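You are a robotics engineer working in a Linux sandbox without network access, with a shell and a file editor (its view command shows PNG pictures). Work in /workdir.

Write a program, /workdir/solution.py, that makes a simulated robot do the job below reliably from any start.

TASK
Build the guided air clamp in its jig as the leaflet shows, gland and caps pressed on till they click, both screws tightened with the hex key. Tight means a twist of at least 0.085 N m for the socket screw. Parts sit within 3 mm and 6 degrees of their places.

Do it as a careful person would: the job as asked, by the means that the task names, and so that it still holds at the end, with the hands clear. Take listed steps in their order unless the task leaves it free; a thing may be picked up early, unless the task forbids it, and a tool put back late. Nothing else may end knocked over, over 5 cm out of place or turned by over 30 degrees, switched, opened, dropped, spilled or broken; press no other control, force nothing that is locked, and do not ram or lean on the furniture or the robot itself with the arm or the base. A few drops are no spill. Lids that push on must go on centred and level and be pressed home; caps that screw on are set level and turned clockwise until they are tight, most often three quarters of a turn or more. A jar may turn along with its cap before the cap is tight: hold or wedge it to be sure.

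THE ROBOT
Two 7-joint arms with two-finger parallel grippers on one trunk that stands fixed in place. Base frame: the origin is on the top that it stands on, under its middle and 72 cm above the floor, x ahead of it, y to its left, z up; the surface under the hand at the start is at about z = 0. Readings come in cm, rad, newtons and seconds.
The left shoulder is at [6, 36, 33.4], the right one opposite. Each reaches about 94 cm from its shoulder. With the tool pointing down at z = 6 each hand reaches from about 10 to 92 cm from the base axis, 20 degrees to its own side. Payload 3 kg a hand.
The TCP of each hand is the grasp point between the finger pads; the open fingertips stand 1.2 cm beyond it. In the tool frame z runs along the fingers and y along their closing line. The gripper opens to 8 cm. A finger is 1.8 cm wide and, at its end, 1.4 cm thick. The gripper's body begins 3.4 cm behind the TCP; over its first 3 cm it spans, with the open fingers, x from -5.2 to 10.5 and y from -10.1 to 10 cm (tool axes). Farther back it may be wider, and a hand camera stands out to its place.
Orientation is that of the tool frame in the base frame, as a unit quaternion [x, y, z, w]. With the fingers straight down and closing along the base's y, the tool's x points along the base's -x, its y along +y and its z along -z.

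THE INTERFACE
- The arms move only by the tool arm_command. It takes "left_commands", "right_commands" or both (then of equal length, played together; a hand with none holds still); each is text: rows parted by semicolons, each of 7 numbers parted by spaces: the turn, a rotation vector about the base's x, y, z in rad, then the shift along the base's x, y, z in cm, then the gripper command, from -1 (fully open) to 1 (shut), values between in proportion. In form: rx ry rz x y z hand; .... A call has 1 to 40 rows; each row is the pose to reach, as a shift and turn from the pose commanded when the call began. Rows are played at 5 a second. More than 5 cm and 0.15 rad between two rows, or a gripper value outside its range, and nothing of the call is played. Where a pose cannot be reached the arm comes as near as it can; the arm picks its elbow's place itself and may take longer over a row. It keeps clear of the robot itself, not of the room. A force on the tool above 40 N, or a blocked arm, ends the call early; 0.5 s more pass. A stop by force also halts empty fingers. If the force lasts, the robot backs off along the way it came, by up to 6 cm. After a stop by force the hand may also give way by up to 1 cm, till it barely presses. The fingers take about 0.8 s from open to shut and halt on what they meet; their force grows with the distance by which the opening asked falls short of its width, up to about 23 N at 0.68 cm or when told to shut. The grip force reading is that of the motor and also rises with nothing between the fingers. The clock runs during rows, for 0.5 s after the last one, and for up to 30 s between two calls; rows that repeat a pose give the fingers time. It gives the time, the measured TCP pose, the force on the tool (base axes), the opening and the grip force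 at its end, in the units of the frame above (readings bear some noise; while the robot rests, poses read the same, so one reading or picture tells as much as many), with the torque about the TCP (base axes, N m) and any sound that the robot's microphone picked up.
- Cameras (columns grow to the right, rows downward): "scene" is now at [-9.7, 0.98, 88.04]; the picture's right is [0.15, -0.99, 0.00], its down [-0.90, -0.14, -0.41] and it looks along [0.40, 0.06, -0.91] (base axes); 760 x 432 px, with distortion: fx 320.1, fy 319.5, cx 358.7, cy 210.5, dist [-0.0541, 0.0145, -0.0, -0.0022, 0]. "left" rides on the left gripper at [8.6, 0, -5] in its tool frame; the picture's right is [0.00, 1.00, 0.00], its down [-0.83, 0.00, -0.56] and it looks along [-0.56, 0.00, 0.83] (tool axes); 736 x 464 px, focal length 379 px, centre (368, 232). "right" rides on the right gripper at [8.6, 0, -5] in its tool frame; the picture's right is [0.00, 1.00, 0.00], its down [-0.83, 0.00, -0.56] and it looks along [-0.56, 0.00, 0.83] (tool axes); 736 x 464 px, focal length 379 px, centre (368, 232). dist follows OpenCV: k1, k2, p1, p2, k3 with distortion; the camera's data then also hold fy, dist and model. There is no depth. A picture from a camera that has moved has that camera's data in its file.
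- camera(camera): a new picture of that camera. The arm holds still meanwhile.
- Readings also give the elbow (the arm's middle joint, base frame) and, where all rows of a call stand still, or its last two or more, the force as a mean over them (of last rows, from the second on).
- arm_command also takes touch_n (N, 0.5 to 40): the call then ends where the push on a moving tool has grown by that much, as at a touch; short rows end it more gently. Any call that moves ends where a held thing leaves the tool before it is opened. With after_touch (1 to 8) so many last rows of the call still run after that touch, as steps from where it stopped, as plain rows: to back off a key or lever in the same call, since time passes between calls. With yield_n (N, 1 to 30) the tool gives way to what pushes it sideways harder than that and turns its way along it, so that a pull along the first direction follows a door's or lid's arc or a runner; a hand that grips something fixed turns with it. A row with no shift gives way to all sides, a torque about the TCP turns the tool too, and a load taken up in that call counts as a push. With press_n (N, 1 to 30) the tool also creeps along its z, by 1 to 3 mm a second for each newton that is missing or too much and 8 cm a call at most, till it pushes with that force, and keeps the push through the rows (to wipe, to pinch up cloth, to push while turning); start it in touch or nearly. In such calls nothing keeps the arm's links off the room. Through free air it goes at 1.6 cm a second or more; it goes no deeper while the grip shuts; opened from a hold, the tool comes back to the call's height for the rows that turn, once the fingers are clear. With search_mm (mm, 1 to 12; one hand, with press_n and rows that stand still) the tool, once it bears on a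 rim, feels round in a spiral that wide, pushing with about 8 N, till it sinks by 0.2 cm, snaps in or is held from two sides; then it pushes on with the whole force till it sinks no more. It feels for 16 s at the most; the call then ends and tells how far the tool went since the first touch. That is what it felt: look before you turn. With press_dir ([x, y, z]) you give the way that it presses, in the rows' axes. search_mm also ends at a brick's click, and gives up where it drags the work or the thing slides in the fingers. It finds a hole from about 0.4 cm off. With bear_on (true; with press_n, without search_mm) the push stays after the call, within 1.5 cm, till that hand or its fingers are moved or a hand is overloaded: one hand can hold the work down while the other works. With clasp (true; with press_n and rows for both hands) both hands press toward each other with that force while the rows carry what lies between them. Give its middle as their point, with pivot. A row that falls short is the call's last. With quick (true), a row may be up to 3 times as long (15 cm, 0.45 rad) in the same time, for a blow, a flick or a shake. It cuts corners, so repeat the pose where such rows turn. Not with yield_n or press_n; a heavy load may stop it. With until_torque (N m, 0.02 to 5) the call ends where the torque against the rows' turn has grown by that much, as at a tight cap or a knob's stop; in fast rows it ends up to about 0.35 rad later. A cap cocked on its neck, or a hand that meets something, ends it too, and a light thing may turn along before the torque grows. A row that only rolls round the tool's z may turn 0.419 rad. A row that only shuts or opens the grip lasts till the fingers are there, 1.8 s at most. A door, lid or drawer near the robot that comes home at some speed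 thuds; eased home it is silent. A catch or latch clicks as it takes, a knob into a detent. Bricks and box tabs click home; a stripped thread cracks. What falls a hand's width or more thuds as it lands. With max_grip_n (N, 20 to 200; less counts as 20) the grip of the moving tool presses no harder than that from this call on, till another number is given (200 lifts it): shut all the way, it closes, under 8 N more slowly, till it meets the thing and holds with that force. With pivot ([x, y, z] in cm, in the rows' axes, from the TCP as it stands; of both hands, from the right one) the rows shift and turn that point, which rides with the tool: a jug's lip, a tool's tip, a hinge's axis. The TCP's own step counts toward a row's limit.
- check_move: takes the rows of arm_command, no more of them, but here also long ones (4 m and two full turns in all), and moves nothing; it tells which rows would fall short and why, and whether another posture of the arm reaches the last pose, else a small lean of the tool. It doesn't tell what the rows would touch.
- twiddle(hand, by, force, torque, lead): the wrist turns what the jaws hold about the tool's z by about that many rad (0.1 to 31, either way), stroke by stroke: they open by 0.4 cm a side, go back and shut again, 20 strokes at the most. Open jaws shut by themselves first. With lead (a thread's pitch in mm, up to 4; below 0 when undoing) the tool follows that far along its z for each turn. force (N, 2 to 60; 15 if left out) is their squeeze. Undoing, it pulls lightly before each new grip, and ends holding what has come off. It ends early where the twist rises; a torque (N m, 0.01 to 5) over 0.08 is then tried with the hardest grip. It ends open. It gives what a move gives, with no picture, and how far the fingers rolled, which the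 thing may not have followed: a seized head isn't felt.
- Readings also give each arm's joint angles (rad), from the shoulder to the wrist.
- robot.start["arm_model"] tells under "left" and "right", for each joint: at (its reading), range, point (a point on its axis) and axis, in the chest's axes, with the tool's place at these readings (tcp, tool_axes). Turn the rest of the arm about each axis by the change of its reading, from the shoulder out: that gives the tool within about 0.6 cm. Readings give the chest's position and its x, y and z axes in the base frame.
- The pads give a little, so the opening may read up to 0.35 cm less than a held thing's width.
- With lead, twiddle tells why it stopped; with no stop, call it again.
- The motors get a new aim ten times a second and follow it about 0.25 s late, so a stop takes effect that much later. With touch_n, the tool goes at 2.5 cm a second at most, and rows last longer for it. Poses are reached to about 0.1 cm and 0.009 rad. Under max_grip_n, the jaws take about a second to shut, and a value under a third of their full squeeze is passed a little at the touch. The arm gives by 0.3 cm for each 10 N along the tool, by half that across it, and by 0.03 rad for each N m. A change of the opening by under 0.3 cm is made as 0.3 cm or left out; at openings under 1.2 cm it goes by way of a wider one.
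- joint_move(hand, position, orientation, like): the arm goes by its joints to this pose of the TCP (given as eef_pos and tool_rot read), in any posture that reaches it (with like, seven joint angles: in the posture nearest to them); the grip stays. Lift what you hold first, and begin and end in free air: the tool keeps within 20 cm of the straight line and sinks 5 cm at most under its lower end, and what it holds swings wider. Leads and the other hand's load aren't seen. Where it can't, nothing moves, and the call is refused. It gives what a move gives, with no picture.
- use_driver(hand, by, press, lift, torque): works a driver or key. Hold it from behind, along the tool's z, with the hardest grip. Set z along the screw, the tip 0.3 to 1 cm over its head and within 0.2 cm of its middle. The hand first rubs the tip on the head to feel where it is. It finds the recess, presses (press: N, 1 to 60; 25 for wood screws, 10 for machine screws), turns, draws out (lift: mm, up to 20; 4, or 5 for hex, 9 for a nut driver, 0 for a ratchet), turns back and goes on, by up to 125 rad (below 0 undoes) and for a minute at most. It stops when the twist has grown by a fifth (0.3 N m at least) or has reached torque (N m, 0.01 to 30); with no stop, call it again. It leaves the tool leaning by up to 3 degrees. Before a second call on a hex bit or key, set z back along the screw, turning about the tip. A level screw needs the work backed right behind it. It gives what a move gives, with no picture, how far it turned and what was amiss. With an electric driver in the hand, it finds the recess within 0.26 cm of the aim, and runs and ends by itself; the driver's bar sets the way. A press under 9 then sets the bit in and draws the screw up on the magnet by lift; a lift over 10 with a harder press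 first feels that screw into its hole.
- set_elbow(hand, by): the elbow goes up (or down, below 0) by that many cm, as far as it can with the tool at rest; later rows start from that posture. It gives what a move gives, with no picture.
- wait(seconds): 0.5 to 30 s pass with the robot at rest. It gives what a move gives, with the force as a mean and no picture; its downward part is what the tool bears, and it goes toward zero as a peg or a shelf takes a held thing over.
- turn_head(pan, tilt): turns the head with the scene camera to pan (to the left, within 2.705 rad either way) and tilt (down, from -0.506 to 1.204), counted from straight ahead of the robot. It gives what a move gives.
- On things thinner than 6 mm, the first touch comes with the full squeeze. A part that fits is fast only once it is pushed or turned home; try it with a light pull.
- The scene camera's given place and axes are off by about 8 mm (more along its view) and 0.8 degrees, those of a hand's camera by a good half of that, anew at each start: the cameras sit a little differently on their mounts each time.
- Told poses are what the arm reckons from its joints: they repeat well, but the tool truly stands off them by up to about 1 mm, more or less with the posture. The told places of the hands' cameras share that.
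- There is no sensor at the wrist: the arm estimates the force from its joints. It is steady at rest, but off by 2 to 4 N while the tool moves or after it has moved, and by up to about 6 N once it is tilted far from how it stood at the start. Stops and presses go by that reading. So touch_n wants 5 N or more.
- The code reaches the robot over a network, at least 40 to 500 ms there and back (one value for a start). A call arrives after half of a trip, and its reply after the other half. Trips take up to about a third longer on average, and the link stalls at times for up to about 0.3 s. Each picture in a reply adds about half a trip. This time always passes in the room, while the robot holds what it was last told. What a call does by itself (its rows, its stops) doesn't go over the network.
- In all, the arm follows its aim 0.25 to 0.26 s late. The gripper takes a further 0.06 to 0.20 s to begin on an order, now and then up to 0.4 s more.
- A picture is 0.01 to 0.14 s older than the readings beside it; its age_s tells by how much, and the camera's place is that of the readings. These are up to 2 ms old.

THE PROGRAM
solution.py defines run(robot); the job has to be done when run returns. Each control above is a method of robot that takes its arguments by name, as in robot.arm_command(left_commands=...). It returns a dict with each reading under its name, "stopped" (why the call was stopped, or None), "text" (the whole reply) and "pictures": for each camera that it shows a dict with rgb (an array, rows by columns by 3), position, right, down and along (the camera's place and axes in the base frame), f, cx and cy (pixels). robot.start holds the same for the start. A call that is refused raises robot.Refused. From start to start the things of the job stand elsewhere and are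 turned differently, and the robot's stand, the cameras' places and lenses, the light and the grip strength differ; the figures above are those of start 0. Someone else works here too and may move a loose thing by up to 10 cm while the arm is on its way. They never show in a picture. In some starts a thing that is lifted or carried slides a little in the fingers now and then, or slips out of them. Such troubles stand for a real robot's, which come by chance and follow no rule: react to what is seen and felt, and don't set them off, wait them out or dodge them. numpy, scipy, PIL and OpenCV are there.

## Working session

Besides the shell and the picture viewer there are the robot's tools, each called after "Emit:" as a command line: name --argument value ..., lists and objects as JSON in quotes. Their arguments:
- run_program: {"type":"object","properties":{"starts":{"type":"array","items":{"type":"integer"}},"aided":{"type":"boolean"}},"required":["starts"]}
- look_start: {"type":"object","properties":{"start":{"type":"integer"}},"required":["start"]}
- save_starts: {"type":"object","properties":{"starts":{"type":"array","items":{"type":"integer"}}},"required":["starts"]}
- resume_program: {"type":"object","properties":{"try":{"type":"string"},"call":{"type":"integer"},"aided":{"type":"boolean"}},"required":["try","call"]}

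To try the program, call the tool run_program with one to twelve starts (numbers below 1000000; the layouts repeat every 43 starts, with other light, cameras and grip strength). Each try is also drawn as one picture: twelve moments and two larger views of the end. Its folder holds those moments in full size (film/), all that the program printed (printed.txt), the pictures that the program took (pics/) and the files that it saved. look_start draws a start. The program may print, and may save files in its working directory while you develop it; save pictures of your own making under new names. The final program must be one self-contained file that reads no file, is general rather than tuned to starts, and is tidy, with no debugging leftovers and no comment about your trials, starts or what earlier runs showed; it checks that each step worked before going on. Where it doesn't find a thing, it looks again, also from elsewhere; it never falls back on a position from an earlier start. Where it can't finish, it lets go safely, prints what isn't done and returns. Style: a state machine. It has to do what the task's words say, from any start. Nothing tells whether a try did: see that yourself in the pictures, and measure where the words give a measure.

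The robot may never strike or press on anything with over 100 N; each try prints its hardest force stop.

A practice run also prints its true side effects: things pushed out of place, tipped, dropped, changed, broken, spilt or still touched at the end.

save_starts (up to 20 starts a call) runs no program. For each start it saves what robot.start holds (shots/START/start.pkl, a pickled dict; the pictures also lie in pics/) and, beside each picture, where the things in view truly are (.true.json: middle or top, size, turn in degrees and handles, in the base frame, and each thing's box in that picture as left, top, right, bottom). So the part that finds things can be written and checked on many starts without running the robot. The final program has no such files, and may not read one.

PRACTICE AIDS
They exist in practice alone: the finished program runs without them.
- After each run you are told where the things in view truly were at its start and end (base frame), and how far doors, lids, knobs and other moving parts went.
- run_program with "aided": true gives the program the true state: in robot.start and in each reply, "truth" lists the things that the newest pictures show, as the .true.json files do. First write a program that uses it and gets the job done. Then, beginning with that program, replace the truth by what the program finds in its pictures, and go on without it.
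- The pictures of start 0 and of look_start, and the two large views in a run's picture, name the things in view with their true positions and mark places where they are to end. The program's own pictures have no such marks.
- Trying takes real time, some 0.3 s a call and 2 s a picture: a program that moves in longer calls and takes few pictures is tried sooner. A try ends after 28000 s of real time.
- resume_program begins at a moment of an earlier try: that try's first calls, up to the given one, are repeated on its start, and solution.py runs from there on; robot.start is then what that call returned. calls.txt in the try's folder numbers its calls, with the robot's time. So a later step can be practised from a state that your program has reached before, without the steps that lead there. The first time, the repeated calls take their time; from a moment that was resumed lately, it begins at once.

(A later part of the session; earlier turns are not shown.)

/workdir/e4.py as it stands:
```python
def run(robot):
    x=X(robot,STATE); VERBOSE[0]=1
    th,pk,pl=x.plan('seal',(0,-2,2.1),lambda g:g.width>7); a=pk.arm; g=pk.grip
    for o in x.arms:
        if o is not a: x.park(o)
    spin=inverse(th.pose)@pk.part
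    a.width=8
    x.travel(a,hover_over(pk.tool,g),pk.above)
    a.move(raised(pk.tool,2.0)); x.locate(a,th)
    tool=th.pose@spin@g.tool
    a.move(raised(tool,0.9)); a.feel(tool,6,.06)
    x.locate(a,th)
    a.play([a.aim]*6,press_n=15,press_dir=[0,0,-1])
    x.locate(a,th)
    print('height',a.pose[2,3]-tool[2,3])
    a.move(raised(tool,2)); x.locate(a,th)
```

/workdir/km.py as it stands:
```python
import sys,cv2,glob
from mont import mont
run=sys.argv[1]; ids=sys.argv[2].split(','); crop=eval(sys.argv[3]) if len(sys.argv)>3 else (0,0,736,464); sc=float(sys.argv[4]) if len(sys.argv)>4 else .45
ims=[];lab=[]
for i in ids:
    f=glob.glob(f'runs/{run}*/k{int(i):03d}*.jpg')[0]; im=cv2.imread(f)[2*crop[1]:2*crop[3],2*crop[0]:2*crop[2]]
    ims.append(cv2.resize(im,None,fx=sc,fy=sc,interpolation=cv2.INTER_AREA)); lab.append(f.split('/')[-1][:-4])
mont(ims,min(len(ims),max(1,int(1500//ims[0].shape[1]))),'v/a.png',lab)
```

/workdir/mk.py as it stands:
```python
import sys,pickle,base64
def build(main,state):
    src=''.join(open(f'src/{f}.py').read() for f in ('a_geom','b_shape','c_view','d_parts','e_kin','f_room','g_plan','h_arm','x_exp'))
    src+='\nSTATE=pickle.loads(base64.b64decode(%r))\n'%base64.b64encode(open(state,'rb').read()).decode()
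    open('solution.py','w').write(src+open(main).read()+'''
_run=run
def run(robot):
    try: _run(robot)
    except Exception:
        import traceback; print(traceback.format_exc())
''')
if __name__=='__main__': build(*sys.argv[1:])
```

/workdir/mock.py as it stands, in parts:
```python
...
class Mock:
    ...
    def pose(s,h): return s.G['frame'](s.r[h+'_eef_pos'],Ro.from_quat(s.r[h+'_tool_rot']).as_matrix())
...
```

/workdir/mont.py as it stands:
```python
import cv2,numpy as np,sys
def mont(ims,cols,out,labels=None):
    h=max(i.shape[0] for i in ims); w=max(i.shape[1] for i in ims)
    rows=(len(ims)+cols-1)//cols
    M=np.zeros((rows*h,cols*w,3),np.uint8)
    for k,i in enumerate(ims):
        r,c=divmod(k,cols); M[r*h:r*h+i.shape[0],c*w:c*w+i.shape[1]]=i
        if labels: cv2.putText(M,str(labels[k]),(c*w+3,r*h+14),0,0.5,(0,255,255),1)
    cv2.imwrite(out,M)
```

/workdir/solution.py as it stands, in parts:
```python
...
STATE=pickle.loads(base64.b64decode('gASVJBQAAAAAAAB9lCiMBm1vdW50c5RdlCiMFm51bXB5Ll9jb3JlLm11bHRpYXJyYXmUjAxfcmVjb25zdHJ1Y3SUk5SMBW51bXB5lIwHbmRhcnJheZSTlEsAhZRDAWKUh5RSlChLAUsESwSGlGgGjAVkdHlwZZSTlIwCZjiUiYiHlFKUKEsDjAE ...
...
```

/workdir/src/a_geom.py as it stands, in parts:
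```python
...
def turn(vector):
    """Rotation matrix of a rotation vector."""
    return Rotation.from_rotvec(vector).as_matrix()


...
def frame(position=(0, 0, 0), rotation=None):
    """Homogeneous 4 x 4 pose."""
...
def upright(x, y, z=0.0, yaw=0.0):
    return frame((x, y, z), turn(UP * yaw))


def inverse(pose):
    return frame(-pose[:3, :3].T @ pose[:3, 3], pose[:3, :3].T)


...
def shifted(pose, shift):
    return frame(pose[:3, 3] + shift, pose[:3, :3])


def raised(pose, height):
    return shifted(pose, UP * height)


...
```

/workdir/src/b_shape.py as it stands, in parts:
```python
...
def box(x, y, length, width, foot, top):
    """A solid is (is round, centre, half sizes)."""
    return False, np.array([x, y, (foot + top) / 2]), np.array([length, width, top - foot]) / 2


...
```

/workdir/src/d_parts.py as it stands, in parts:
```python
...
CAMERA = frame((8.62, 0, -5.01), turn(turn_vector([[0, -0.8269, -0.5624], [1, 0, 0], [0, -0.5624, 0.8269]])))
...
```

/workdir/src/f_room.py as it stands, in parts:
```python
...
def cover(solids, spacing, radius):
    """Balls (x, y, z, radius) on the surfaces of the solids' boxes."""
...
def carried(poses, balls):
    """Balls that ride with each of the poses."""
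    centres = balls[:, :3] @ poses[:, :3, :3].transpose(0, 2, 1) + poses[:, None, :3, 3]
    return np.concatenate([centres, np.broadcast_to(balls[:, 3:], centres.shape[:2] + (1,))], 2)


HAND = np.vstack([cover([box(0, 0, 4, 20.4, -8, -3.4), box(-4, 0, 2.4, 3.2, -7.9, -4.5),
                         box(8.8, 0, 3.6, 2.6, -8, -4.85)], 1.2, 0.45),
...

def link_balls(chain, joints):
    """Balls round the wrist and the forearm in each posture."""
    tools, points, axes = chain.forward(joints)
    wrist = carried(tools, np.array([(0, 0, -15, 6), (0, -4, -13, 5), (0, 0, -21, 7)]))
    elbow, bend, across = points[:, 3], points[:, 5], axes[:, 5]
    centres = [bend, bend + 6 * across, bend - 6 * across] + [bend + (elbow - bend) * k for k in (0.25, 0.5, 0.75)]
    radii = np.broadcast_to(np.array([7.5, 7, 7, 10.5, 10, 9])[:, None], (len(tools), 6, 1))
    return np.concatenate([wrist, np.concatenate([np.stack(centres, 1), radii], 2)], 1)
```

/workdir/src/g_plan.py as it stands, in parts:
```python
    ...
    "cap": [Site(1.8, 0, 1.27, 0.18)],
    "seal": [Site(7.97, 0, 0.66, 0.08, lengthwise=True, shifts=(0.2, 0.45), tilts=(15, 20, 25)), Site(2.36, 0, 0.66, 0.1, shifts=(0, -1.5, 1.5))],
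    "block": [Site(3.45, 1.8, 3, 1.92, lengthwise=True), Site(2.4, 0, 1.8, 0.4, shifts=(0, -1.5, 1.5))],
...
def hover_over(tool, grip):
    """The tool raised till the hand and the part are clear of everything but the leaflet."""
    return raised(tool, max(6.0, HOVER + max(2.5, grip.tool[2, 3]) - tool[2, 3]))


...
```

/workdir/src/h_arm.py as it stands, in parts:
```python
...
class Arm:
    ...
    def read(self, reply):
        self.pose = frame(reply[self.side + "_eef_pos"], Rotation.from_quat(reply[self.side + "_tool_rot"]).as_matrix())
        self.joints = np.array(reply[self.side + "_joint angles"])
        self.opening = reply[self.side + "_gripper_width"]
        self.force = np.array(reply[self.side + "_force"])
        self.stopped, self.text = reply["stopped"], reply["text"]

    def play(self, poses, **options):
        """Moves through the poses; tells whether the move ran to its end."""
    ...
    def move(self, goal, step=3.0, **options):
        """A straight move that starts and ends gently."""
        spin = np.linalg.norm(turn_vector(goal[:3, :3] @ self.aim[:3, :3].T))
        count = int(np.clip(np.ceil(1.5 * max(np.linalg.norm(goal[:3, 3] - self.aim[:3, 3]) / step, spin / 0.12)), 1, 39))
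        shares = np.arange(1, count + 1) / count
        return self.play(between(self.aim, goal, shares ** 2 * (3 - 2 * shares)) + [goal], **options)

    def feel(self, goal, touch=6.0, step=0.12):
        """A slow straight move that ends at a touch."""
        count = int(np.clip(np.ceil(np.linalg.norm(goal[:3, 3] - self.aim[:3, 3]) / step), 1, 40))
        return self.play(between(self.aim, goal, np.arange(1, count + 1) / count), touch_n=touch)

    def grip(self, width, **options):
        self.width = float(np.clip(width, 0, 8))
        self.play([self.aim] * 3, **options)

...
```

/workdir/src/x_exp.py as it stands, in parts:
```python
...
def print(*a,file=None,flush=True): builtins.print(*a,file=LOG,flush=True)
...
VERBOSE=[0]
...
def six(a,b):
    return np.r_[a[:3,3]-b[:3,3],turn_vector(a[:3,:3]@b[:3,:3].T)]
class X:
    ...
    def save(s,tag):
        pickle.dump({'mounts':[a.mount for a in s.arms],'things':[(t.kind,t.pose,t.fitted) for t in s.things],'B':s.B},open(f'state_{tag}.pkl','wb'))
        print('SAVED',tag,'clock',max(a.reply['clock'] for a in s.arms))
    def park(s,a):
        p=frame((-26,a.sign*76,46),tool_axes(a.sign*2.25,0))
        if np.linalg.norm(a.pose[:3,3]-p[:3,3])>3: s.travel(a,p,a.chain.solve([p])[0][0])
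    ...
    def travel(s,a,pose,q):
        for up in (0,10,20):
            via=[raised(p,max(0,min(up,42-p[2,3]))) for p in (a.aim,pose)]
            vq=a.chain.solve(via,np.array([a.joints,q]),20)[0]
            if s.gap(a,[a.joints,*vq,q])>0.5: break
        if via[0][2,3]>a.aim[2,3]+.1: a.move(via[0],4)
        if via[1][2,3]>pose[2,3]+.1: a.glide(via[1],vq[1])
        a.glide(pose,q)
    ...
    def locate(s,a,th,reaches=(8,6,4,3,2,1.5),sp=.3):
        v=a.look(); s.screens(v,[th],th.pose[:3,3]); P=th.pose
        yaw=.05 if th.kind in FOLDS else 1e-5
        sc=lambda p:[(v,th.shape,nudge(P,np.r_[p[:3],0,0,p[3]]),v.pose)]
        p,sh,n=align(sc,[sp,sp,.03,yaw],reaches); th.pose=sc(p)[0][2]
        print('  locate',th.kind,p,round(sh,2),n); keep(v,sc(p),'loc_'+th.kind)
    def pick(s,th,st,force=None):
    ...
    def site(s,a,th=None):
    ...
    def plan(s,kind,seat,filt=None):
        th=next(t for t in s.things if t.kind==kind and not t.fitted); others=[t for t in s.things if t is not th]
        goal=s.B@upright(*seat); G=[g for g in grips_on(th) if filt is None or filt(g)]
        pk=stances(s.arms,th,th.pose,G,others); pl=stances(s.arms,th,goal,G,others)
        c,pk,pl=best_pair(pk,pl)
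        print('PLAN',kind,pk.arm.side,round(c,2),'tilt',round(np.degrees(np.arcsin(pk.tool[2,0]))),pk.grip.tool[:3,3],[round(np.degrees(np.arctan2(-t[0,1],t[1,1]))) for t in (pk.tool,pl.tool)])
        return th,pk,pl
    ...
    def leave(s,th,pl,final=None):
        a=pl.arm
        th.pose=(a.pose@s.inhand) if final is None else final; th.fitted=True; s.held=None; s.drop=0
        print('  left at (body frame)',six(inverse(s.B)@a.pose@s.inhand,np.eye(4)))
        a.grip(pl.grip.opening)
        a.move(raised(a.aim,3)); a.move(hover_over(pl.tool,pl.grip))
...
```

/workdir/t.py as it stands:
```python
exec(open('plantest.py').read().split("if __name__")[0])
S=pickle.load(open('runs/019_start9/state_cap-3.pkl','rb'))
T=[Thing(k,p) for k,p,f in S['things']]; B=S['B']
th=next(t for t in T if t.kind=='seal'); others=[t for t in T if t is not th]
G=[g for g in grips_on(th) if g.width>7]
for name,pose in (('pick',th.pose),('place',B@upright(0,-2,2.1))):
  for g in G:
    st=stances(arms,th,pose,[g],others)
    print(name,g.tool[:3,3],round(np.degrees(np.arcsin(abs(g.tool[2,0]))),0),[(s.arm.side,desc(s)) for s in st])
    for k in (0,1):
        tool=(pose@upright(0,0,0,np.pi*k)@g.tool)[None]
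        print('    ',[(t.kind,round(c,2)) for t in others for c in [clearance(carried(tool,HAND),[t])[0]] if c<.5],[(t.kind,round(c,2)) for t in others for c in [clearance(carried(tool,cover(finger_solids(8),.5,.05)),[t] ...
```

```bash
cd /workdir && python3 - <<'E'
s=open('src/f_room.py').read()
old=s[s.index('HAND = np.vstack'):s.index('def link_balls')]
new='''HAND = np.vstack([cover([box(0, 0, 4, 20.4, -8, -3.4), box(-4, 0, 2.4, 3.2, -7.9, -4.5)], 1.2, 0.45),
                  carried(CAMERA[None], cover([box(0, 0, 2.6, 2.6, -2.9, -0.3)], 0.9, 0.25))[0],
                  [(0, y, -9.5, 3.2) for y in np.linspace(-8, 8, 7)],
                  np.linspace((3, 0, -8.7, 0.85), (8, 0, -7.15, 0.85), 7)])


'''
open('src/f_room.py','w').write(s.replace(old,new))
s=open('src/g_plan.py').read()
s=s.replace("shifts=(0.2, 0.45), tilts=(15, 20, 25))","shifts=(0.25,), tilts=(20, 25, 30, 35, 40, 45))")
open('src/g_plan.py','w').write(s)
E
python3 t.py | grep -v '^    ' ; python3 mk.py e4.py runs/019_start9/state_cap-3.pkl && python3 mock.py 9 && cat /tmp/mock/log.txt | cut -c1-200 | head -5
```

```text
pick [0.    0.25  1.515] 20.0 []
pick [0.    0.25  1.548] 25.0 []
pick [0.    0.25  1.569] 30.0 [('left', 'yaw -172 c 1.91')]
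pick [0.    0.25  1.579] 35.0 []
pick [0.    0.25  1.578] 40.0 []
pick [0.    0.25  1.565] 45.0 []
place [0.    0.25  1.515] 20.0 [('right', 'yaw -180 c 1.19'), ('left', 'yaw -180 c 2.96')]
place [0.    0.25  1.548] 25.0 [('right', 'yaw -180 c 1.64'), ('left', 'yaw -180 c 3.49')]
place [0.    0.25  1.569] 30.0 [('right', 'yaw -180 c 2.08'), ('left', 'yaw -180 c 3.96')]
place [0.    0.25  1.579] 35.0 [('right', 'yaw -180 c 2.47'), ('left', 'yaw -180 c 4.35')]
place [0.    0.25  1.578] 40.0 [('right', 'yaw -180 c 2.79'), ('left', 'yaw -180 c 4.67')]
place [0.    0.25  1.565] 45.0 []
clock 19.9
PLAN seal left 6.4 tilt 30 [0.    0.25  1.569] [-172, -180]
   [swing dq 0.00] t=3.0 pos [ 46.99  -73.95   35.818] err [0. 0. 0.] f [0. 0. 0.] w 8.01 0.0  
   [swing dq 0.00] t=6.0 pos [-26. -76.  46.] err [0. 0. 0.] f [0. 0. 0.] w 8.01 0.0  
   [swing dq 0.00] t=9.0 pos [49.152 -0.935 20.5  ] err [0. 0. 0.] f [0. 0. 0.] w 8.01 0.1  
   [play 10 ] t=11.7 pos [49.152 -0.935  3.569] err [ 0.  0. -0.] f [0. 0. 0.] w 8.0 0.1  
```

Emit:
resume_program --try "019_start9" --call 232 --aided true

```text
start 9: the program ran to its end; ended at 484 s after 10 calls; force stops 0; side effects: seal plate is still touched; picture: runs/020_start9/film.png
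truly, at the start (base frame, cm): cylinder body middle [17.9, 21.8, 3.0], turned -61.0 degrees; piston middle [22.2, 33.2, 5.2], turned -67.0 degrees; bumper ring middle [32.4, 23.1, 0.5], turned 151.0 degrees; guide bush middle [43.2, 44.7, 1.3], turned 113.0 degrees; guide rod middle [44.0, 35.5, 5.6], turned -90.0 degrees; guide bush middle [53.8, 41.8, 1.3], turned 155.0 degrees; guide rod middle [44.0, 29.5, 5.6], turned -90.0 degrees; push plate middle [30.9, -33.4, 0.6], turned 121.0 degrees; seal plate middle [49.4, -0.9, 0.4], turned 98.0 degrees; port block middle [15.7, 1.0, 1.5], turned 138.0 degrees; rod gland middle [36.0, 48.7, 0.9], turned 114.0 degrees; lock cap middle [26.9, 19.2, 0.8], turned -166.0 degrees; lock cap middle [27.1, -13.5, 0.8], turned 178.0 degrees; lock cap middle [27.8, -18.4, 0.8], turned -14.0 degrees; socket screw middle [42.9, -24.6, 1.9], turned 10.0 degrees; socket screw middle [45.2, 20.2, 2.0], turned 112.0 degrees
truly, at the end (base frame, cm): cylinder body middle [33.7, 10.0, 3.8], turned -90.0 degrees; bumper ring middle [32.4, 23.1, 0.5], turned 166.0 degrees; guide bush middle [35.0, 7.1, 6.5], turned -4.0 degrees; guide rod middle [35.1, 7.1, 6.8], turned -149.0 degrees; guide bush middle [35.1, 13.0, 6.5], turned 71.0 degrees; guide rod middle [35.1, 13.0, 6.8], turned -137.0 degrees; push plate middle [26.4, -36.0, 0.6], turned 146.0 degrees; seal plate middle [49.4, -0.9, 1.9], turned 98.0 degrees; port block middle [15.7, 1.0, 1.5], turned 138.0 degrees; rod gland middle [35.0, 10.0, 6.9], turned 139.0 degrees; lock cap middle [35.0, 10.0, 11.8], turned -180.0 degrees; lock cap middle [35.1, 6.9, 11.8], turned -118.0 degrees; lock cap middle [35.2, 12.8, 11.8], turned 60.0 degrees; socket screw middle [42.9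, -24.6, 1.9], turned 10.0 degrees; socket screw middle [45.2, 20.2, 2.0], turned 112.0 degrees; leaflet middle [64.3, 10.5, 13.3], turned -95.0 degrees
```

```bash
cd /workdir && cut -c1-260 runs/020_start9/log.txt; python3 km.py 020 1,2,3,4 '(100,100,640,464)' .33
```

```text
PLAN seal left 6.4 tilt 30 [0.    0.25  1.569] [-172, -180]
   [swing dq 0.07] t=473.2 pos [49.15 -0.97 20.55] err [-0.002 -0.035  0.05 ] f [-2.1  1.  -0.5] w 2.66 0.0  
   [play 10 ] t=475.9 pos [49.15 -0.93  3.54] err [-0.002  0.005 -0.029] f [-1.8  0.8  0. ] w 7.95 0.0  
  locate seal [ 0.014 -0.091  0.009  0.001] 0.99 196
   [play 2 ] t=477.1 pos [49.18 -1.01  2.43] err [ 0.013  0.016 -0.049] f [-1.3 -0.7  0.7] w 7.95 0.0  
   [play 16 {'touch_n': 6}] t=480.1 pos [49.16 -1.01  2.18] err [-0.007  0.016  0.601] f [-3.7  0.2  2.1] w 7.95 0.2 stopped in row 12 (left hand): the force on the tool changed by as much as was asked; the comma 
  locate seal [-0.013  0.027  0.     0.001] 0.95 193
   [play 6 {'press_n': 15, 'press_dir': [0, 0, -1]}] t=482.2 pos [49.16 -1.05  1.51] err [ 0.   -0.04 -0.67] f [-4.6  4.5 14.6] w 8.01 1.1  
       {'left_mean force': [-4.09, 2.68, 9.92], 'right_mean force': [1.16, 1.28, -1.32], "left joints allow a turn about the tool's z of": [2.618, -4.887]}
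  locate seal [ 0.062 -0.083 -0.015 -0.002] 0.95 185
height -0.06865236783863882
   [play 3 ] t=483.6 pos [49.18 -0.98  3.06] err [ 0.013  0.046 -0.519] f [-2.6  0.4 -0.7] w 7.98 1.8  
  locate seal [ 0.011  0.03   0.    -0.02 ] 0.08 196
```

View /workdir/v/a.png

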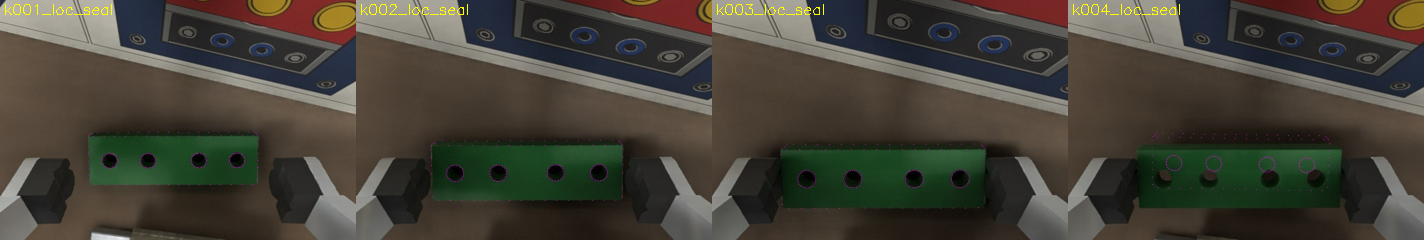

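```bash
cd /workdir && cat runs/019_start9/printed.txt | head; grep -n -A14 "PLAN plate" runs/019_start9/log.txt | cut -c1-220; ls runs/020_start9 runs/020_start9/film; sed -n '1,3p;160,185p' runs/020_start9/calls.txt | cut -c1-150
```

```text
13:PLAN plate left 0.46 tilt 30 [0.    0.    1.639] [121, -90]
14-  locate plate [-0.046 -0.078 -0.016  0.002] 1.0 141
15-   [play 3 ] t=314.0 pos [ 30.87 -33.52   1.61] err [ 0.016 -0.042 -0.013] f [-1.   0.2  1.7] w 2.97 38.6  
16-  inhand plate [-0.002  0.011 -0.041 -0.     0.001  0.   ] 0.96 103
17-  site [-0.045 -0.102  0.002 -0.001 -0.    -0.001] 0.83 83
18-   [play 13 {'touch_n': 6.0}] t=325.2 pos [35.09  9.95 13.47] err [ 0.063 -0.007  1.194] f [-0.5  0.9 -2.1] w 2.97 39.0 stopped in row 6 (left hand): the force on the tool changed by as much as was asked; the comman 
19-  height over seat 2.19
20-   [play 10 {'press_n': 10, 'press_dir': [0, 0, -1], 'search_mm': 3}] t=344.0 pos [34.89  9.95 11.42] err [-0.2   0.   -2.05] f [1.6 5.9 5.3] w 2.97 38.8  
21-       {'left_mean force': [-0.85, 1.34, 5.28], 'right_mean force': [3.08, 0.56, -1.6], "left joints allow a turn about the tool's z of": [3.316, -2.443], 'the left tool went since the first touch': [-0.15, -0.02, 0.0
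22-  left at (body frame) [ 0.115  1.123  9.147  0.004 -0.005 -0.011]
23-   [play 3 ] t=345.9 pos [34.88  9.96 11.42] err [-0.01  0.01  0.  ] f [-0.8  1.6 -2. ] w 3.86 0.1  
24-   [play 3 ] t=347.1 pos [34.78  9.95 14.14] err [-0.11  0.   -0.28] f [-0.4 -0.1 -1.7] w 3.86 0.1  
25-   [play 5 ] t=348.8 pos [34.95  9.96 20.28] err [-0.13 -0.03 -0.22] f [-1.1 -0.2 -0.5] w 3.86 0.2  
26-  site [-0.108 -0.141  0.048 -0.001  0.001 -0.003] 0.83 246
27-SAVED plate0 clock 348.8
runs/020_start9:
calls.txt
film
film.png
k001_loc_seal.jpg
k001_loc_seal.pkl
k002_loc_seal.jpg
k002_loc_seal.pkl
k003_loc_seal.jpg
k003_loc_seal.pkl
k004_loc_seal.jpg
k004_loc_seal.pkl
log.txt
pics
printed.txt
solution.py

runs/020_start9/film:
00_240s.png
01_254s.png
02_270s.png
03_300s.png
04_317s.png
05_347s.png
06_368s.png
07_389s.png
08_411s.png
09_458s.png
10_482s.png
11_484s.png
1 2.0 s arm_command
2 4.2 s arm_command
3 8.3 s joint_move
160 320.2 s arm_command
161 321.9 s arm_command
162 325.6 s joint_move
163 327.1 s arm_command
164 327.2 s camera
165 328.4 s arm_command
166 330.2 s arm_command
167 347.4 s arm_command
168 350.0 s arm_command
169 351.2 s arm_command
170 352.8 s arm_command
171 353.0 s camera
172 357.4 s joint_move
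173 360.8 s joint_move
174 364.5 s joint_move
175 367.7 s joint_move
176 371.1 s joint_move
177 373.7 s arm_command
178 373.9 s camera
179 375.4 s arm_command
180 376.8 s arm_command
181 378.5 s arm_command
182 381.3 s arm_command
183 382.6 s joint_move
184 384.2 s arm_command
185 384.4 s camera
```

```bash
cd /workdir && cat > e4.py <<'E'
def run(robot):
    x=X(robot,STATE)
    x.things=[t for t in x.things if t.kind!='plate']
    th,pk,pl=x.plan('seal',(0,-2,2.1),lambda g:g.width>7); a=pk.arm; g=pk.grip
    for o in x.arms:
        if o is not a: x.park(o)
    spin=inverse(th.pose)@pk.part
    a.width=8; a.grip(8)
    x.travel(a,hover_over(pk.tool,g),pk.above)
    a.move(raised(pk.tool,2.0)); x.locate(a,th)
    tool=th.pose@spin@g.tool
    VERBOSE[0]=1
    a.move(raised(tool,0.9)); a.feel(tool,16,.1)
    a.grip(0)
    th.pose=th.pose@spin
    x.inhand=inverse(a.pose)@th.pose; x.inhand[1,3]=0; x.held=th; x.drop=2
    a.move(hover_over(tool,g))
    x.travel(a,hover_over(pl.tool,g),pl.above)
    out=-x.B[:3,1]
    a.move(shifted(raised(pl.part,2.5),out*4)@inverse(x.inhand))
    C=x.site(a,th); tool=C@pl.part@inverse(x.inhand)
    a.move(raised(tool,2.5)); a.move(raised(tool,1.2)); a.feel(raised(tool,-.3),6,.08)
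    print('height',a.pose[2,3]-tool[2,3])
    a.grip(8)
    a.feel(shifted(a.aim,out*2.6),15,.15)
    a.move(shifted(raised(a.aim,2),out*1.4))
    th.pose=x.B@upright(0,-2,2.1); th.fitted=True; x.held=None
    x.site(a); x.locate(a,th); print(inverse(C@x.B)@th.pose)
    a.move(hover_over(pl.tool,g)); x.save('seal')
    VERBOSE[0]=0
    th,pk,pl=x.plan('block',(0,-2,2.8)); a=pk.arm; g=pk.grip
    x.pick(th,pk)
    x.travel(a,hover_over(pl.tool,g),pl.above)
    a.move(shifted(raised(pl.part,2.5),out*4)@inverse(x.inhand))
    C=x.site(a,th); tool=C@pl.part@inverse(x.inhand)
    a.move(raised(tool,2.5)); a.move(raised(tool,.7)); a.feel(raised(tool,-.4),6,.08)
    print('height',a.pose[2,3]-tool[2,3])
    x.leave(th,pl,x.B@upright(0,-2,2.8)); x.site(a); x.save('block')
E
python3 mk.py e4.py runs/019_start9/state_cap-3.pkl && python3 mock.py 9 && grep -v '^   \[' /tmp/mock/log.txt | cut -c1-200 | tail -22
```

```text
clock 83.19999999999999
PLAN seal left 6.4 tilt 30 [0.    0.25  1.569] [-172, -180]
  locate seal [0. 0. 0. 0.] 0.0 196
  inhand seal [0. 0. 0. 0. 0. 0.] 0.0 122
  site [0. 0. 0. 0. 0. 0.] 0.0 270
height -0.3000109169528731
  site [0. 0. 0. 0. 0. 0.] 0.0 167
  locate seal [0. 0. 0. 0.] 0.0 178
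[[ 1.   0.  -0.   0. ]
 [ 0.   1.  -0.  -2. ]
 [-0.  -0.   1.   2.1]
 [ 0.   0.   0.   1. ]]
SAVED seal clock 42.8
PLAN block right 1.25 tilt 20 [0.    0.4   3.355] [48, -180]
  locate block [0. 0. 0. 0.] 0.0 243
  inhand block [0. 0. 0. 0. 0. 0.] 0.0 175
  site [0. 0. 0. 0. 0. 0.] 0.0 119
height -0.39995602127514207
  left at (body frame) [ 0.002 -1.999  2.4   -0.    -0.     3.142]
  site [0. 0. 0. 0. 0. 0.] 0.0 65
SAVED block clock 83.19999999999999
```

Emit:
resume_program --try "019_start9" --call 232 --aided true

```text
start 9: the program ran to its end; ended at 548 s after 41 calls; force stops 0; side effects: none; picture: runs/021_start9/film.png
truly, at the start (base frame, cm): cylinder body middle [17.9, 21.8, 3.0], turned -61.0 degrees; piston middle [22.2, 33.2, 5.2], turned -67.0 degrees; bumper ring middle [32.4, 23.1, 0.5], turned 151.0 degrees; guide bush middle [43.2, 44.7, 1.3], turned 113.0 degrees; guide rod middle [44.0, 35.5, 5.6], turned -90.0 degrees; guide bush middle [53.8, 41.8, 1.3], turned 155.0 degrees; guide rod middle [44.0, 29.5, 5.6], turned -90.0 degrees; push plate middle [30.9, -33.4, 0.6], turned 121.0 degrees; seal plate middle [49.4, -0.9, 0.4], turned 98.0 degrees; port block middle [15.7, 1.0, 1.5], turned 138.0 degrees; rod gland middle [36.0, 48.7, 0.9], turned 114.0 degrees; lock cap middle [26.9, 19.2, 0.8], turned -166.0 degrees; lock cap middle [27.1, -13.5, 0.8], turned 178.0 degrees; lock cap middle [27.8, -18.4, 0.8], turned -14.0 degrees; socket screw middle [42.9, -24.6, 1.9], turned 10.0 degrees; socket screw middle [45.2, 20.2, 2.0], turned 112.0 degrees
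truly, at the end (base frame, cm): cylinder body middle [33.8, 10.0, 3.8], turned -90.0 degrees; piston middle [35.1, 10.0, 6.8], turned -58.0 degrees; bumper ring middle [32.4, 23.1, 0.5], turned 166.0 degrees; guide bush middle [35.1, 7.0, 6.5], turned -4.0 degrees; guide rod middle [35.1, 7.0, 6.8], turned -149.0 degrees; guide bush middle [35.1, 13.0, 6.5], turned 72.0 degrees; guide rod middle [35.1, 13.0, 6.8], turned -136.0 degrees; push plate middle [26.4, -36.0, 0.6], turned 146.0 degrees; port block middle [31.8, 9.9, 5.1], turned -90.0 degrees; rod gland middle [35.1, 10.0, 6.9], turned 139.0 degrees; lock cap middle [35.1, 10.0, 11.8], turned -180.0 degrees; lock cap middle [35.1, 6.9, 11.8], turned -118.0 degrees; lock cap middle [35.1, 13.0, 11.8], turned 60.0 degrees; socket screw middle [45.2, 20.2, 2.0], turned 112.0 degrees; leaflet middle [64.3, 10.5, 13.3], turned -95.0 degrees
```

```bash
cd /workdir && cut -c1-200 runs/021_start9/log.txt; ls runs/021_start9/*.jpg; python3 km.py 021 3,4,8,9 '(130,20,610,464)' .39
```

```text
PLAN seal left 6.4 tilt 30 [0.    0.25  1.569] [-172, -180]
   [play 3 ] t=472.6 pos [35.09 12.93 20.38] err [ 0.01 -0.01 -0.01] f [-0.3 -0.1 -1.1] w 7.95 0.1  
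  locate seal [ 0.021 -0.082  0.005 -0.001] 0.99 196
   [play 2 ] t=479.0 pos [49.16 -0.98  2.46] err [-0.013  0.037 -0.014] f [-2.4  0.2 -1.1] w 7.95 0.0  
   [play 9 {'touch_n': 16}] t=481.4 pos [49.23 -1.06  2.11] err [ 0.057 -0.043  0.536] f [-4.   2.9 11.6] w 7.98 0.9  
   [play 3 ] t=483.3 pos [49.21 -1.16  2.2 ] err [-0.02 -0.1   0.09] f [-2.5 -0.6 12.3] w 0.0 30.3  
   [play 11 ] t=486.1 pos [49.11 -0.94 19.95] err [-0.063  0.077 -0.55 ] f [-2.2 -0.6 -0.7] w 0.0 30.4  
   [swing dq 0.04] t=488.0 pos [31.52 10.08 20.54] err [0.007 0.077 0.04 ] f [-1.9  0.3 -0.4] w 0.0 30.7  
   [play 8 ] t=490.2 pos [27.52  9.95  7.47] err [-0.011 -0.039 -0.025] f [-1.1  0.5 -0.2] w 0.0 30.1  
  inhand seal [0. 0. 0. 0. 0. 0.] 0.0 121
  site [ 0.007 -0.044  0.085  0.    -0.    -0.005] 0.97 273
   [play 4 ] t=491.9 pos [31.57 10.01  7.6 ] err [0.032 0.035 0.031] f [-1.6 -0.4 -0.4] w 0.0 30.1  
   [play 2 ] t=493.0 pos [31.56  9.99  6.26] err [ 0.022  0.015 -0.009] f [-2.   0.9 -0.8] w 0.0 30.3  
   [play 19 {'touch_n': 6}] t=496.0 pos [31.58  9.94  5.51] err [ 0.042 -0.035  0.741] f [-1.6 -0.4  1.5] w 0.0 30.8 stopped in row 12 (left hand): the force on the tool changed by as much as was aske
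height 0.44055586801370694
   [play 3 ] t=498.0 pos [31.57  9.93  5.5 ] err [-0.01 -0.01 -0.01] f [-2.9 -0.2  1. ] w 7.95 0.0  
   [play 18 {'touch_n': 15}] t=502.3 pos [28.88  9.98  5.47] err [-0.1    0.052 -0.046] f [-2.  -0.5 -0.7] w 7.95 0.2  
   [play 3 ] t=503.5 pos [27.52  9.98  7.46] err [-0.06   0.058 -0.06 ] f [-2.5  0.2 -2. ] w 7.95 0.2  
  site [ 0.011 -0.101  0.085 -0.    -0.001 -0.001] 0.92 169
  locate seal [0.014 0.017 0.002 0.002] 0.43 178
[[ 1.    -0.007 -0.    -0.049]
 [ 0.007  1.     0.    -1.993]
 [ 0.    -0.     1.     2.018]
 [ 0.     0.     0.     1.   ]]
   [play 8 ] t=506.2 pos [31.46 10.04 20.48] err [-0.053  0.037 -0.02 ] f [-1.4  0.7 -0.6] w 7.95 0.1  
SAVED seal clock 506.2
PLAN block right 1.25 tilt 20 [0.    0.4   3.355] [48, -180]
  locate block [-0.084 -0.057 -0.027  0.007] 0.88 244
   [play 3 ] t=528.3 pos [15.89  1.29  3.32] err [ 0.008  0.048 -0.009] f [ 1.9 -0.8  0.5] w 3.36 39.1  
  inhand block [-0.153 -0.     0.111 -0.001 -0.008  0.001] 0.84 155
  site [ 0.057 -0.062 -0.007 -0.001 -0.     0.003] 0.81 119
   [play 14 {'touch_n': 6}] t=543.1 pos [31.51  9.93  6.88] err [0.02  0.006 0.292] f [1.2 0.2 1.9] w 3.36 38.5 stopped in row 14 (right hand): the force on the tool changed by as much as was asked; t
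height -0.10753783621343871
  left at (body frame) [ 0.062 -1.923  2.685  0.    -0.    -3.141]
   [play 3 ] t=544.6 pos [31.51  9.92  6.87] err [ 0.   -0.01 -0.01] f [1.7 0.3 1.2] w 4.34 0.0  
  site [-0.015 -0.068  0.023 -0.     0.001 -0.001] 0.89 64
SAVED block clock 547.8
runs/021_start9/k001_loc_seal.jpg
runs/021_start9/k002_hand_seal.jpg
runs/021_start9/k003_site.jpg
runs/021_start9/k004_site.jpg
runs/021_start9/k005_loc_seal.jpg
runs/021_start9/k006_loc_block.jpg
runs/021_start9/k007_hand_block.jpg
runs/021_start9/k008_site.jpg
runs/021_start9/k009_site.jpg
```

View /workdir/v/a.png

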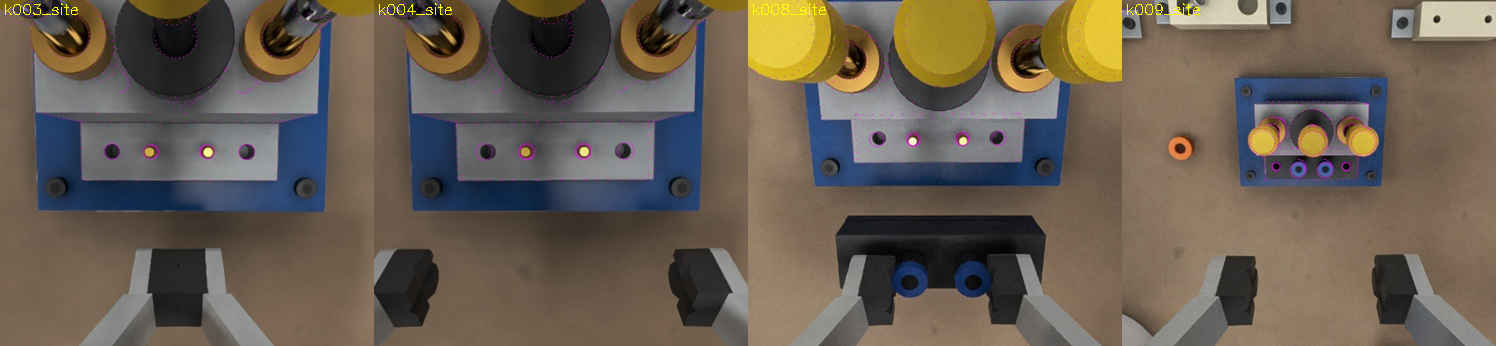

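```bash
cd /workdir && cat > e4.py <<'E'
def run(robot):
    x=X(robot,STATE)
    th,pk,pl=x.plan('seal',(0,-2,2.1),lambda g:g.width>7); a=pk.arm; g=pk.grip
    for o in x.arms:
        if o is not a: x.park(o)
    spin=inverse(th.pose)@pk.part
    a.width=8; a.grip(8)
    x.travel(a,hover_over(pk.tool,g),pk.above)
    a.move(raised(pk.tool,2.0))
    for trial,sg in enumerate((1,-1,1,-1,1,-1)):
        x.locate(a,th,(16,12,8,6,4,3,2,1.5),.6)
        P=th.pose@spin
        def rolled(ang,slide,up=0):
            piv=np.array([sg*4,0,0.08])
            R=turn([0,sg*ang,0])
            return P@frame(piv-R@piv+(sg*slide,0,up+1.4*np.sin(ang)),R)@g.tool
        a.move(rolled(.11,.25,.9)); a.move(rolled(.11,.25),.4)
        VERBOSE[0]=1
        n=14
        a.play([rolled(.11,.25-.35*k/4) for k in range(1,5)]+[rolled(.11*(1-k/n),-.1-.25*k/n) for k in range(1,n+1)],touch_n=25)
        VERBOSE[0]=0
        print('trial',trial,'force',a.force,'height',a.pose[2,3]-rolled(0,0)[2,3])
        a.grip(0); print('   shut',a.opening); a.grip(8)
        a.play([rolled(.13*k/5,-.35) for k in range(1,6)]+[rolled(.13,0),rolled(.13,0,1)])
        a.move(rolled(0,-.35,2))
        th.pose=P@frame((-.35*sg,0,0))@inverse(spin)
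E
python3 mk.py e4.py runs/019_start9/state_cap-3.pkl && python3 mock.py 9 && grep -v '^   \[' /tmp/mock/log.txt | cut -c1-200 | tail -3
```

```text
clock 92.79999999999994
  locate seal [0. 0. 0. 0.] 0.0 196
trial 5 force [0. 0. 0.] height -3.048454132792422e-05
   shut 0.0
```

Emit:
resume_program --try "019_start9" --call 232 --aided true

```text
start 9: the program ran to its end; ended at 559 s after 51 calls; force stops 0; side effects: seal plate is still touched; picture: runs/022_start9/film.png
truly, at the start (base frame, cm): cylinder body middle [17.9, 21.8, 3.0], turned -61.0 degrees; piston middle [22.2, 33.2, 5.2], turned -67.0 degrees; bumper ring middle [32.4, 23.1, 0.5], turned 151.0 degrees; guide bush middle [43.2, 44.7, 1.3], turned 113.0 degrees; guide rod middle [44.0, 35.5, 5.6], turned -90.0 degrees; guide bush middle [53.8, 41.8, 1.3], turned 155.0 degrees; guide rod middle [44.0, 29.5, 5.6], turned -90.0 degrees; push plate middle [30.9, -33.4, 0.6], turned 121.0 degrees; seal plate middle [49.4, -0.9, 0.4], turned 98.0 degrees; port block middle [15.7, 1.0, 1.5], turned 138.0 degrees; rod gland middle [36.0, 48.7, 0.9], turned 114.0 degrees; lock cap middle [26.9, 19.2, 0.8], turned -166.0 degrees; lock cap middle [27.1, -13.5, 0.8], turned 178.0 degrees; lock cap middle [27.8, -18.4, 0.8], turned -14.0 degrees; socket screw middle [42.9, -24.6, 1.9], turned 10.0 degrees; socket screw middle [45.2, 20.2, 2.0], turned 112.0 degrees
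truly, at the end (base frame, cm): cylinder body middle [33.7, 10.0, 3.8], turned -90.0 degrees; bumper ring middle [32.4, 23.1, 0.5], turned 166.0 degrees; guide bush middle [35.0, 7.1, 6.5], turned -4.0 degrees; guide rod middle [35.1, 7.1, 6.8], turned -149.0 degrees; guide bush middle [35.1, 13.0, 6.5], turned 71.0 degrees; guide rod middle [35.1, 13.0, 6.8], turned -137.0 degrees; push plate middle [26.4, -36.0, 0.6], turned 146.0 degrees; seal plate middle [49.5, -1.8, 2.3], turned 104.0 degrees; port block middle [15.7, 1.0, 1.5], turned 138.0 degrees; rod gland middle [35.0, 10.0, 6.9], turned 139.0 degrees; lock cap middle [35.0, 10.0, 11.8], turned -180.0 degrees; lock cap middle [35.2, 12.8, 11.8], turned 60.0 degrees; socket screw middle [42.9, -24.6, 1.9], turned 10.0 degrees; socket screw middle [45.2, 20.2, 2.0], turned 112.0 degrees; tee handle hex key middle [44.0, -17.1, 7.5], turned -90.0 degrees; leaflet middle [64.3, 10.5, 13.3], turned -95.0 degrees
```

```bash
cd /workdir && cut -c1-170 runs/022_start9/log.txt | grep -v 'play 3'
```

```text
PLAN seal left 6.4 tilt 30 [0.    0.25  1.569] [-172, -180]
  locate seal [ 0.021 -0.082  0.005 -0.001] 0.99 196
   [play 18 {'touch_n': 25}] t=485.1 pos [49.29 -1.57  2.02] err [ 0.068 -0.206  0.446] f [-1.3 -2.9  6.8] w 8.01 1.6  
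trial 0 force [-1.3 -2.9  6.8] height 0.446202978451963
   shut 4.4
   [play 7 ] t=491.1 pos [49.07 -0.42  2.27] err [-0.072  0.373 -0.991] f [-2.5  0.1 -1.2] w 8.01 0.1  
  locate seal [ 0.06  -0.395 -0.005 -0.061] 0.97 196
   [play 18 {'touch_n': 25}] t=499.7 pos [49.21 -1.51  1.63] err [-0.043 -0.115  0.061] f [-1.3 -0.6 -1.4] w 8.01 0.2  
trial 1 force [-1.3 -0.6 -1.4] height 0.060930677472060824
   shut 7.9
  locate seal [ 0.03  -0.058  0.001  0.078] 0.11 196
   [play 18 {'touch_n': 25}] t=512.9 pos [49.31 -1.93  1.67] err [-0.029 -0.112  0.1  ] f [-0.1  0.1  0.1] w 8.01 0.0  
trial 2 force [-0.1  0.1  0.1] height 0.10028585639336263
   shut 7.9
  locate seal [-0.071 -0.071  0.    -0.002] 0.05 196
   [play 18 {'touch_n': 25}] t=526.2 pos [49.23 -1.61  1.65] err [ 0.016 -0.067  0.08 ] f [-3.3 -1.   0.3] w 8.01 0.0  
trial 3 force [-3.3 -1.   0.3] height 0.08010062369158844
   shut 7.9
  locate seal [ 0.065 -0.106 -0.001  0.078] 0.11 196
   [play 18 {'touch_n': 25}] t=539.5 pos [49.36 -2.1   1.66] err [-0.004 -0.091  0.091] f [ 0.2  1.  -1. ] w 8.01 0.0  
trial 4 force [ 0.2  1.  -1. ] height 0.0907125897886556
   shut 7.9
  locate seal [-0.056 -0.109 -0.     0.013] 0.07 196
   [play 18 {'touch_n': 25}] t=552.8 pos [49.22 -1.9   1.66] err [-0.004 -0.118  0.091] f [-2.   0.5  1.5] w 8.01 0.0  
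trial 5 force [-2.   0.5  1.5] height 0.0909997104127569
   shut 7.9
```

```bash
cd /workdir && python3 - <<'E'
s='''def straddle(x,a,th,spin,g):
    for trial,sg in enumerate((1,-1,1,-1,1,-1)):
        x.locate(a,th,(16,12,8,6,4,3,2,1.5),.6)
        P=th.pose@spin
        def rolled(ang,slide,up=0):
            piv=np.array([sg*4,0,0.08])
            R=turn([0,sg*ang,0])
            return P@frame(piv-R@piv+(sg*slide,0,up+1.4*np.sin(ang)),R)@g.tool
        a.move(rolled(.11,.25,.9)); a.move(rolled(.11,.25),.4)
        n=10
        a.play([rolled(.11,.25-.3*k/3) for k in range(1,4)]+[rolled(.11*(1-k/n),-.05-.15*k/n) for k in range(1,n+1)]+[rolled(0,-.2)],touch_n=25)
        h=a.pose[2,3]-rolled(0,0)[2,3]
        print('trial',trial,'force',a.force,'height',h)
        if h>.2:
            a.play([a.aim]*4,press_n=26,press_dir=[0,0,-1]); h=a.pose[2,3]-rolled(0,0)[2,3]; print('  pressed',h)
        if h<.2: th.pose=P@frame((-.2*sg,0,0)); return
        a.move(rolled(0,0,2.5))
def run(robot):
    x=X(robot,STATE)
    x.things=[t for t in x.things if t.kind!='plate']
    th,pk,pl=x.plan('seal',(0,-2,2.1),lambda g:g.width>7); a=pk.arm; g=pk.grip
    for o in x.arms:
        if o is not a: x.park(o)
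    spin=inverse(th.pose)@pk.part
    a.width=8; a.grip(8)
    x.travel(a,hover_over(pk.tool,g),pk.above)
    a.move(raised(pk.tool,2.0))
    VERBOSE[0]=1
    straddle(x,a,th,spin,g); tool=th.pose@g.tool
    a.grip(0)
'''
old=open('e4.py').read()
rest='''    x.inhand=inverse(a.pose)@th.pose; x.inhand[1,3]=0; x.held=th; x.drop=2
    a.move(hover_over(tool,g))
    x.travel(a,hover_over(pl.tool,g),pl.above)
    out=-x.B[:3,1]
    a.move(shifted(raised(pl.part,2.5),out*4)@inverse(x.inhand))
    C=x.site(a,th); tool=C@pl.part@inverse(x.inhand)
    a.move(raised(tool,2.5)); a.move(raised(tool,1.2)); a.feel(raised(tool,-.3),6,.08)
    print('height',a.pose[2,3]-tool[2,3])
    a.grip(8)
    a.feel(shifted(a.aim,out*2.6),15,.15)
    a.move(shifted(raised(a.aim,2),out*1.4))
    th.pose=x.B@upright(0,-2,2.1); th.fitted=True; x.held=None
    x.site(a); x.locate(a,th); print(six(inverse(C@x.B)@th.pose,np.eye(4)))
    a.move(hover_over(pl.tool,g)); x.save('seal')
    VERBOSE[0]=0
    th,pk,pl=x.plan('block',(0,-2,2.8)); a=pk.arm; g=pk.grip
    x.pick(th,pk)
    x.travel(a,hover_over(pl.tool,g),pl.above)
    a.move(shifted(raised(pl.part,2.5),out*4)@inverse(x.inhand))
    C=x.site(a,th); tool=C@pl.part@inverse(x.inhand)
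    a.move(raised(tool,2.5)); a.move(raised(tool,.7)); a.feel(raised(tool,-.4),6,.08)
    print('height',a.pose[2,3]-tool[2,3])
    x.leave(th,pl,x.B@upright(0,-2,2.8)); x.site(a); x.save('block')
'''
open('e4.py','w').write(s+rest)
E
python3 mk.py e4.py runs/019_start9/state_cap-3.pkl && python3 mock.py 9 && grep -v '^   \[' /tmp/mock/log.txt | cut -c1-200 | tail -2
```

```text
clock 86.09999999999998
  site [0. 0. 0. 0. 0. 0.] 0.0 65
SAVED block clock 86.09999999999998
```

Emit:
resume_program --try "019_start9" --call 232 --aided true

```text
start 9: the program ran to its end; ended at 551 s after 43 calls; force stops 3, the hardest at 43 N; side effects: none; picture: runs/023_start9/film.png
truly, at the start (base frame, cm): cylinder body middle [17.9, 21.8, 3.0], turned -61.0 degrees; piston middle [22.2, 33.2, 5.2], turned -67.0 degrees; bumper ring middle [32.4, 23.1, 0.5], turned 151.0 degrees; guide bush middle [43.2, 44.7, 1.3], turned 113.0 degrees; guide rod middle [44.0, 35.5, 5.6], turned -90.0 degrees; guide bush middle [53.8, 41.8, 1.3], turned 155.0 degrees; guide rod middle [44.0, 29.5, 5.6], turned -90.0 degrees; push plate middle [30.9, -33.4, 0.6], turned 121.0 degrees; seal plate middle [49.4, -0.9, 0.4], turned 98.0 degrees; port block middle [15.7, 1.0, 1.5], turned 138.0 degrees; rod gland middle [36.0, 48.7, 0.9], turned 114.0 degrees; lock cap middle [26.9, 19.2, 0.8], turned -166.0 degrees; lock cap middle [27.1, -13.5, 0.8], turned 178.0 degrees; lock cap middle [27.8, -18.4, 0.8], turned -14.0 degrees; socket screw middle [42.9, -24.6, 1.9], turned 10.0 degrees; socket screw middle [45.2, 20.2, 2.0], turned 112.0 degrees
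truly, at the end (base frame, cm): cylinder body middle [33.8, 10.1, 3.8], turned -90.0 degrees; piston middle [35.1, 10.0, 6.8], turned -58.0 degrees; bumper ring middle [32.4, 23.1, 0.5], turned 166.0 degrees; guide bush middle [35.1, 7.1, 6.5], turned -4.0 degrees; guide rod middle [35.1, 7.1, 6.8], turned -149.0 degrees; guide bush middle [35.1, 13.1, 6.5], turned 71.0 degrees; guide rod middle [35.1, 13.2, 6.8], turned -137.0 degrees; push plate middle [26.4, -36.0, 0.6], turned 146.0 degrees; seal plate middle [26.6, 6.8, 1.8], turned 4.0 degrees; port block middle [21.2, 3.3, 1.5], turned 177.0 degrees; rod gland middle [35.1, 10.1, 6.9], turned 139.0 degrees; lock cap middle [35.1, 10.0, 11.8], turned -180.0 degrees; lock cap middle [35.1, 7.0, 11.8], turned -118.0 degrees; lock cap middle [35.1, 13.1, 11.8], turned 60.0 degrees; socket screw middle [45.2, 20.2, 2.0], turned 112.0 degrees; leaflet middle [64.3, 10.5, 13.3], turned -95.0 degrees
```

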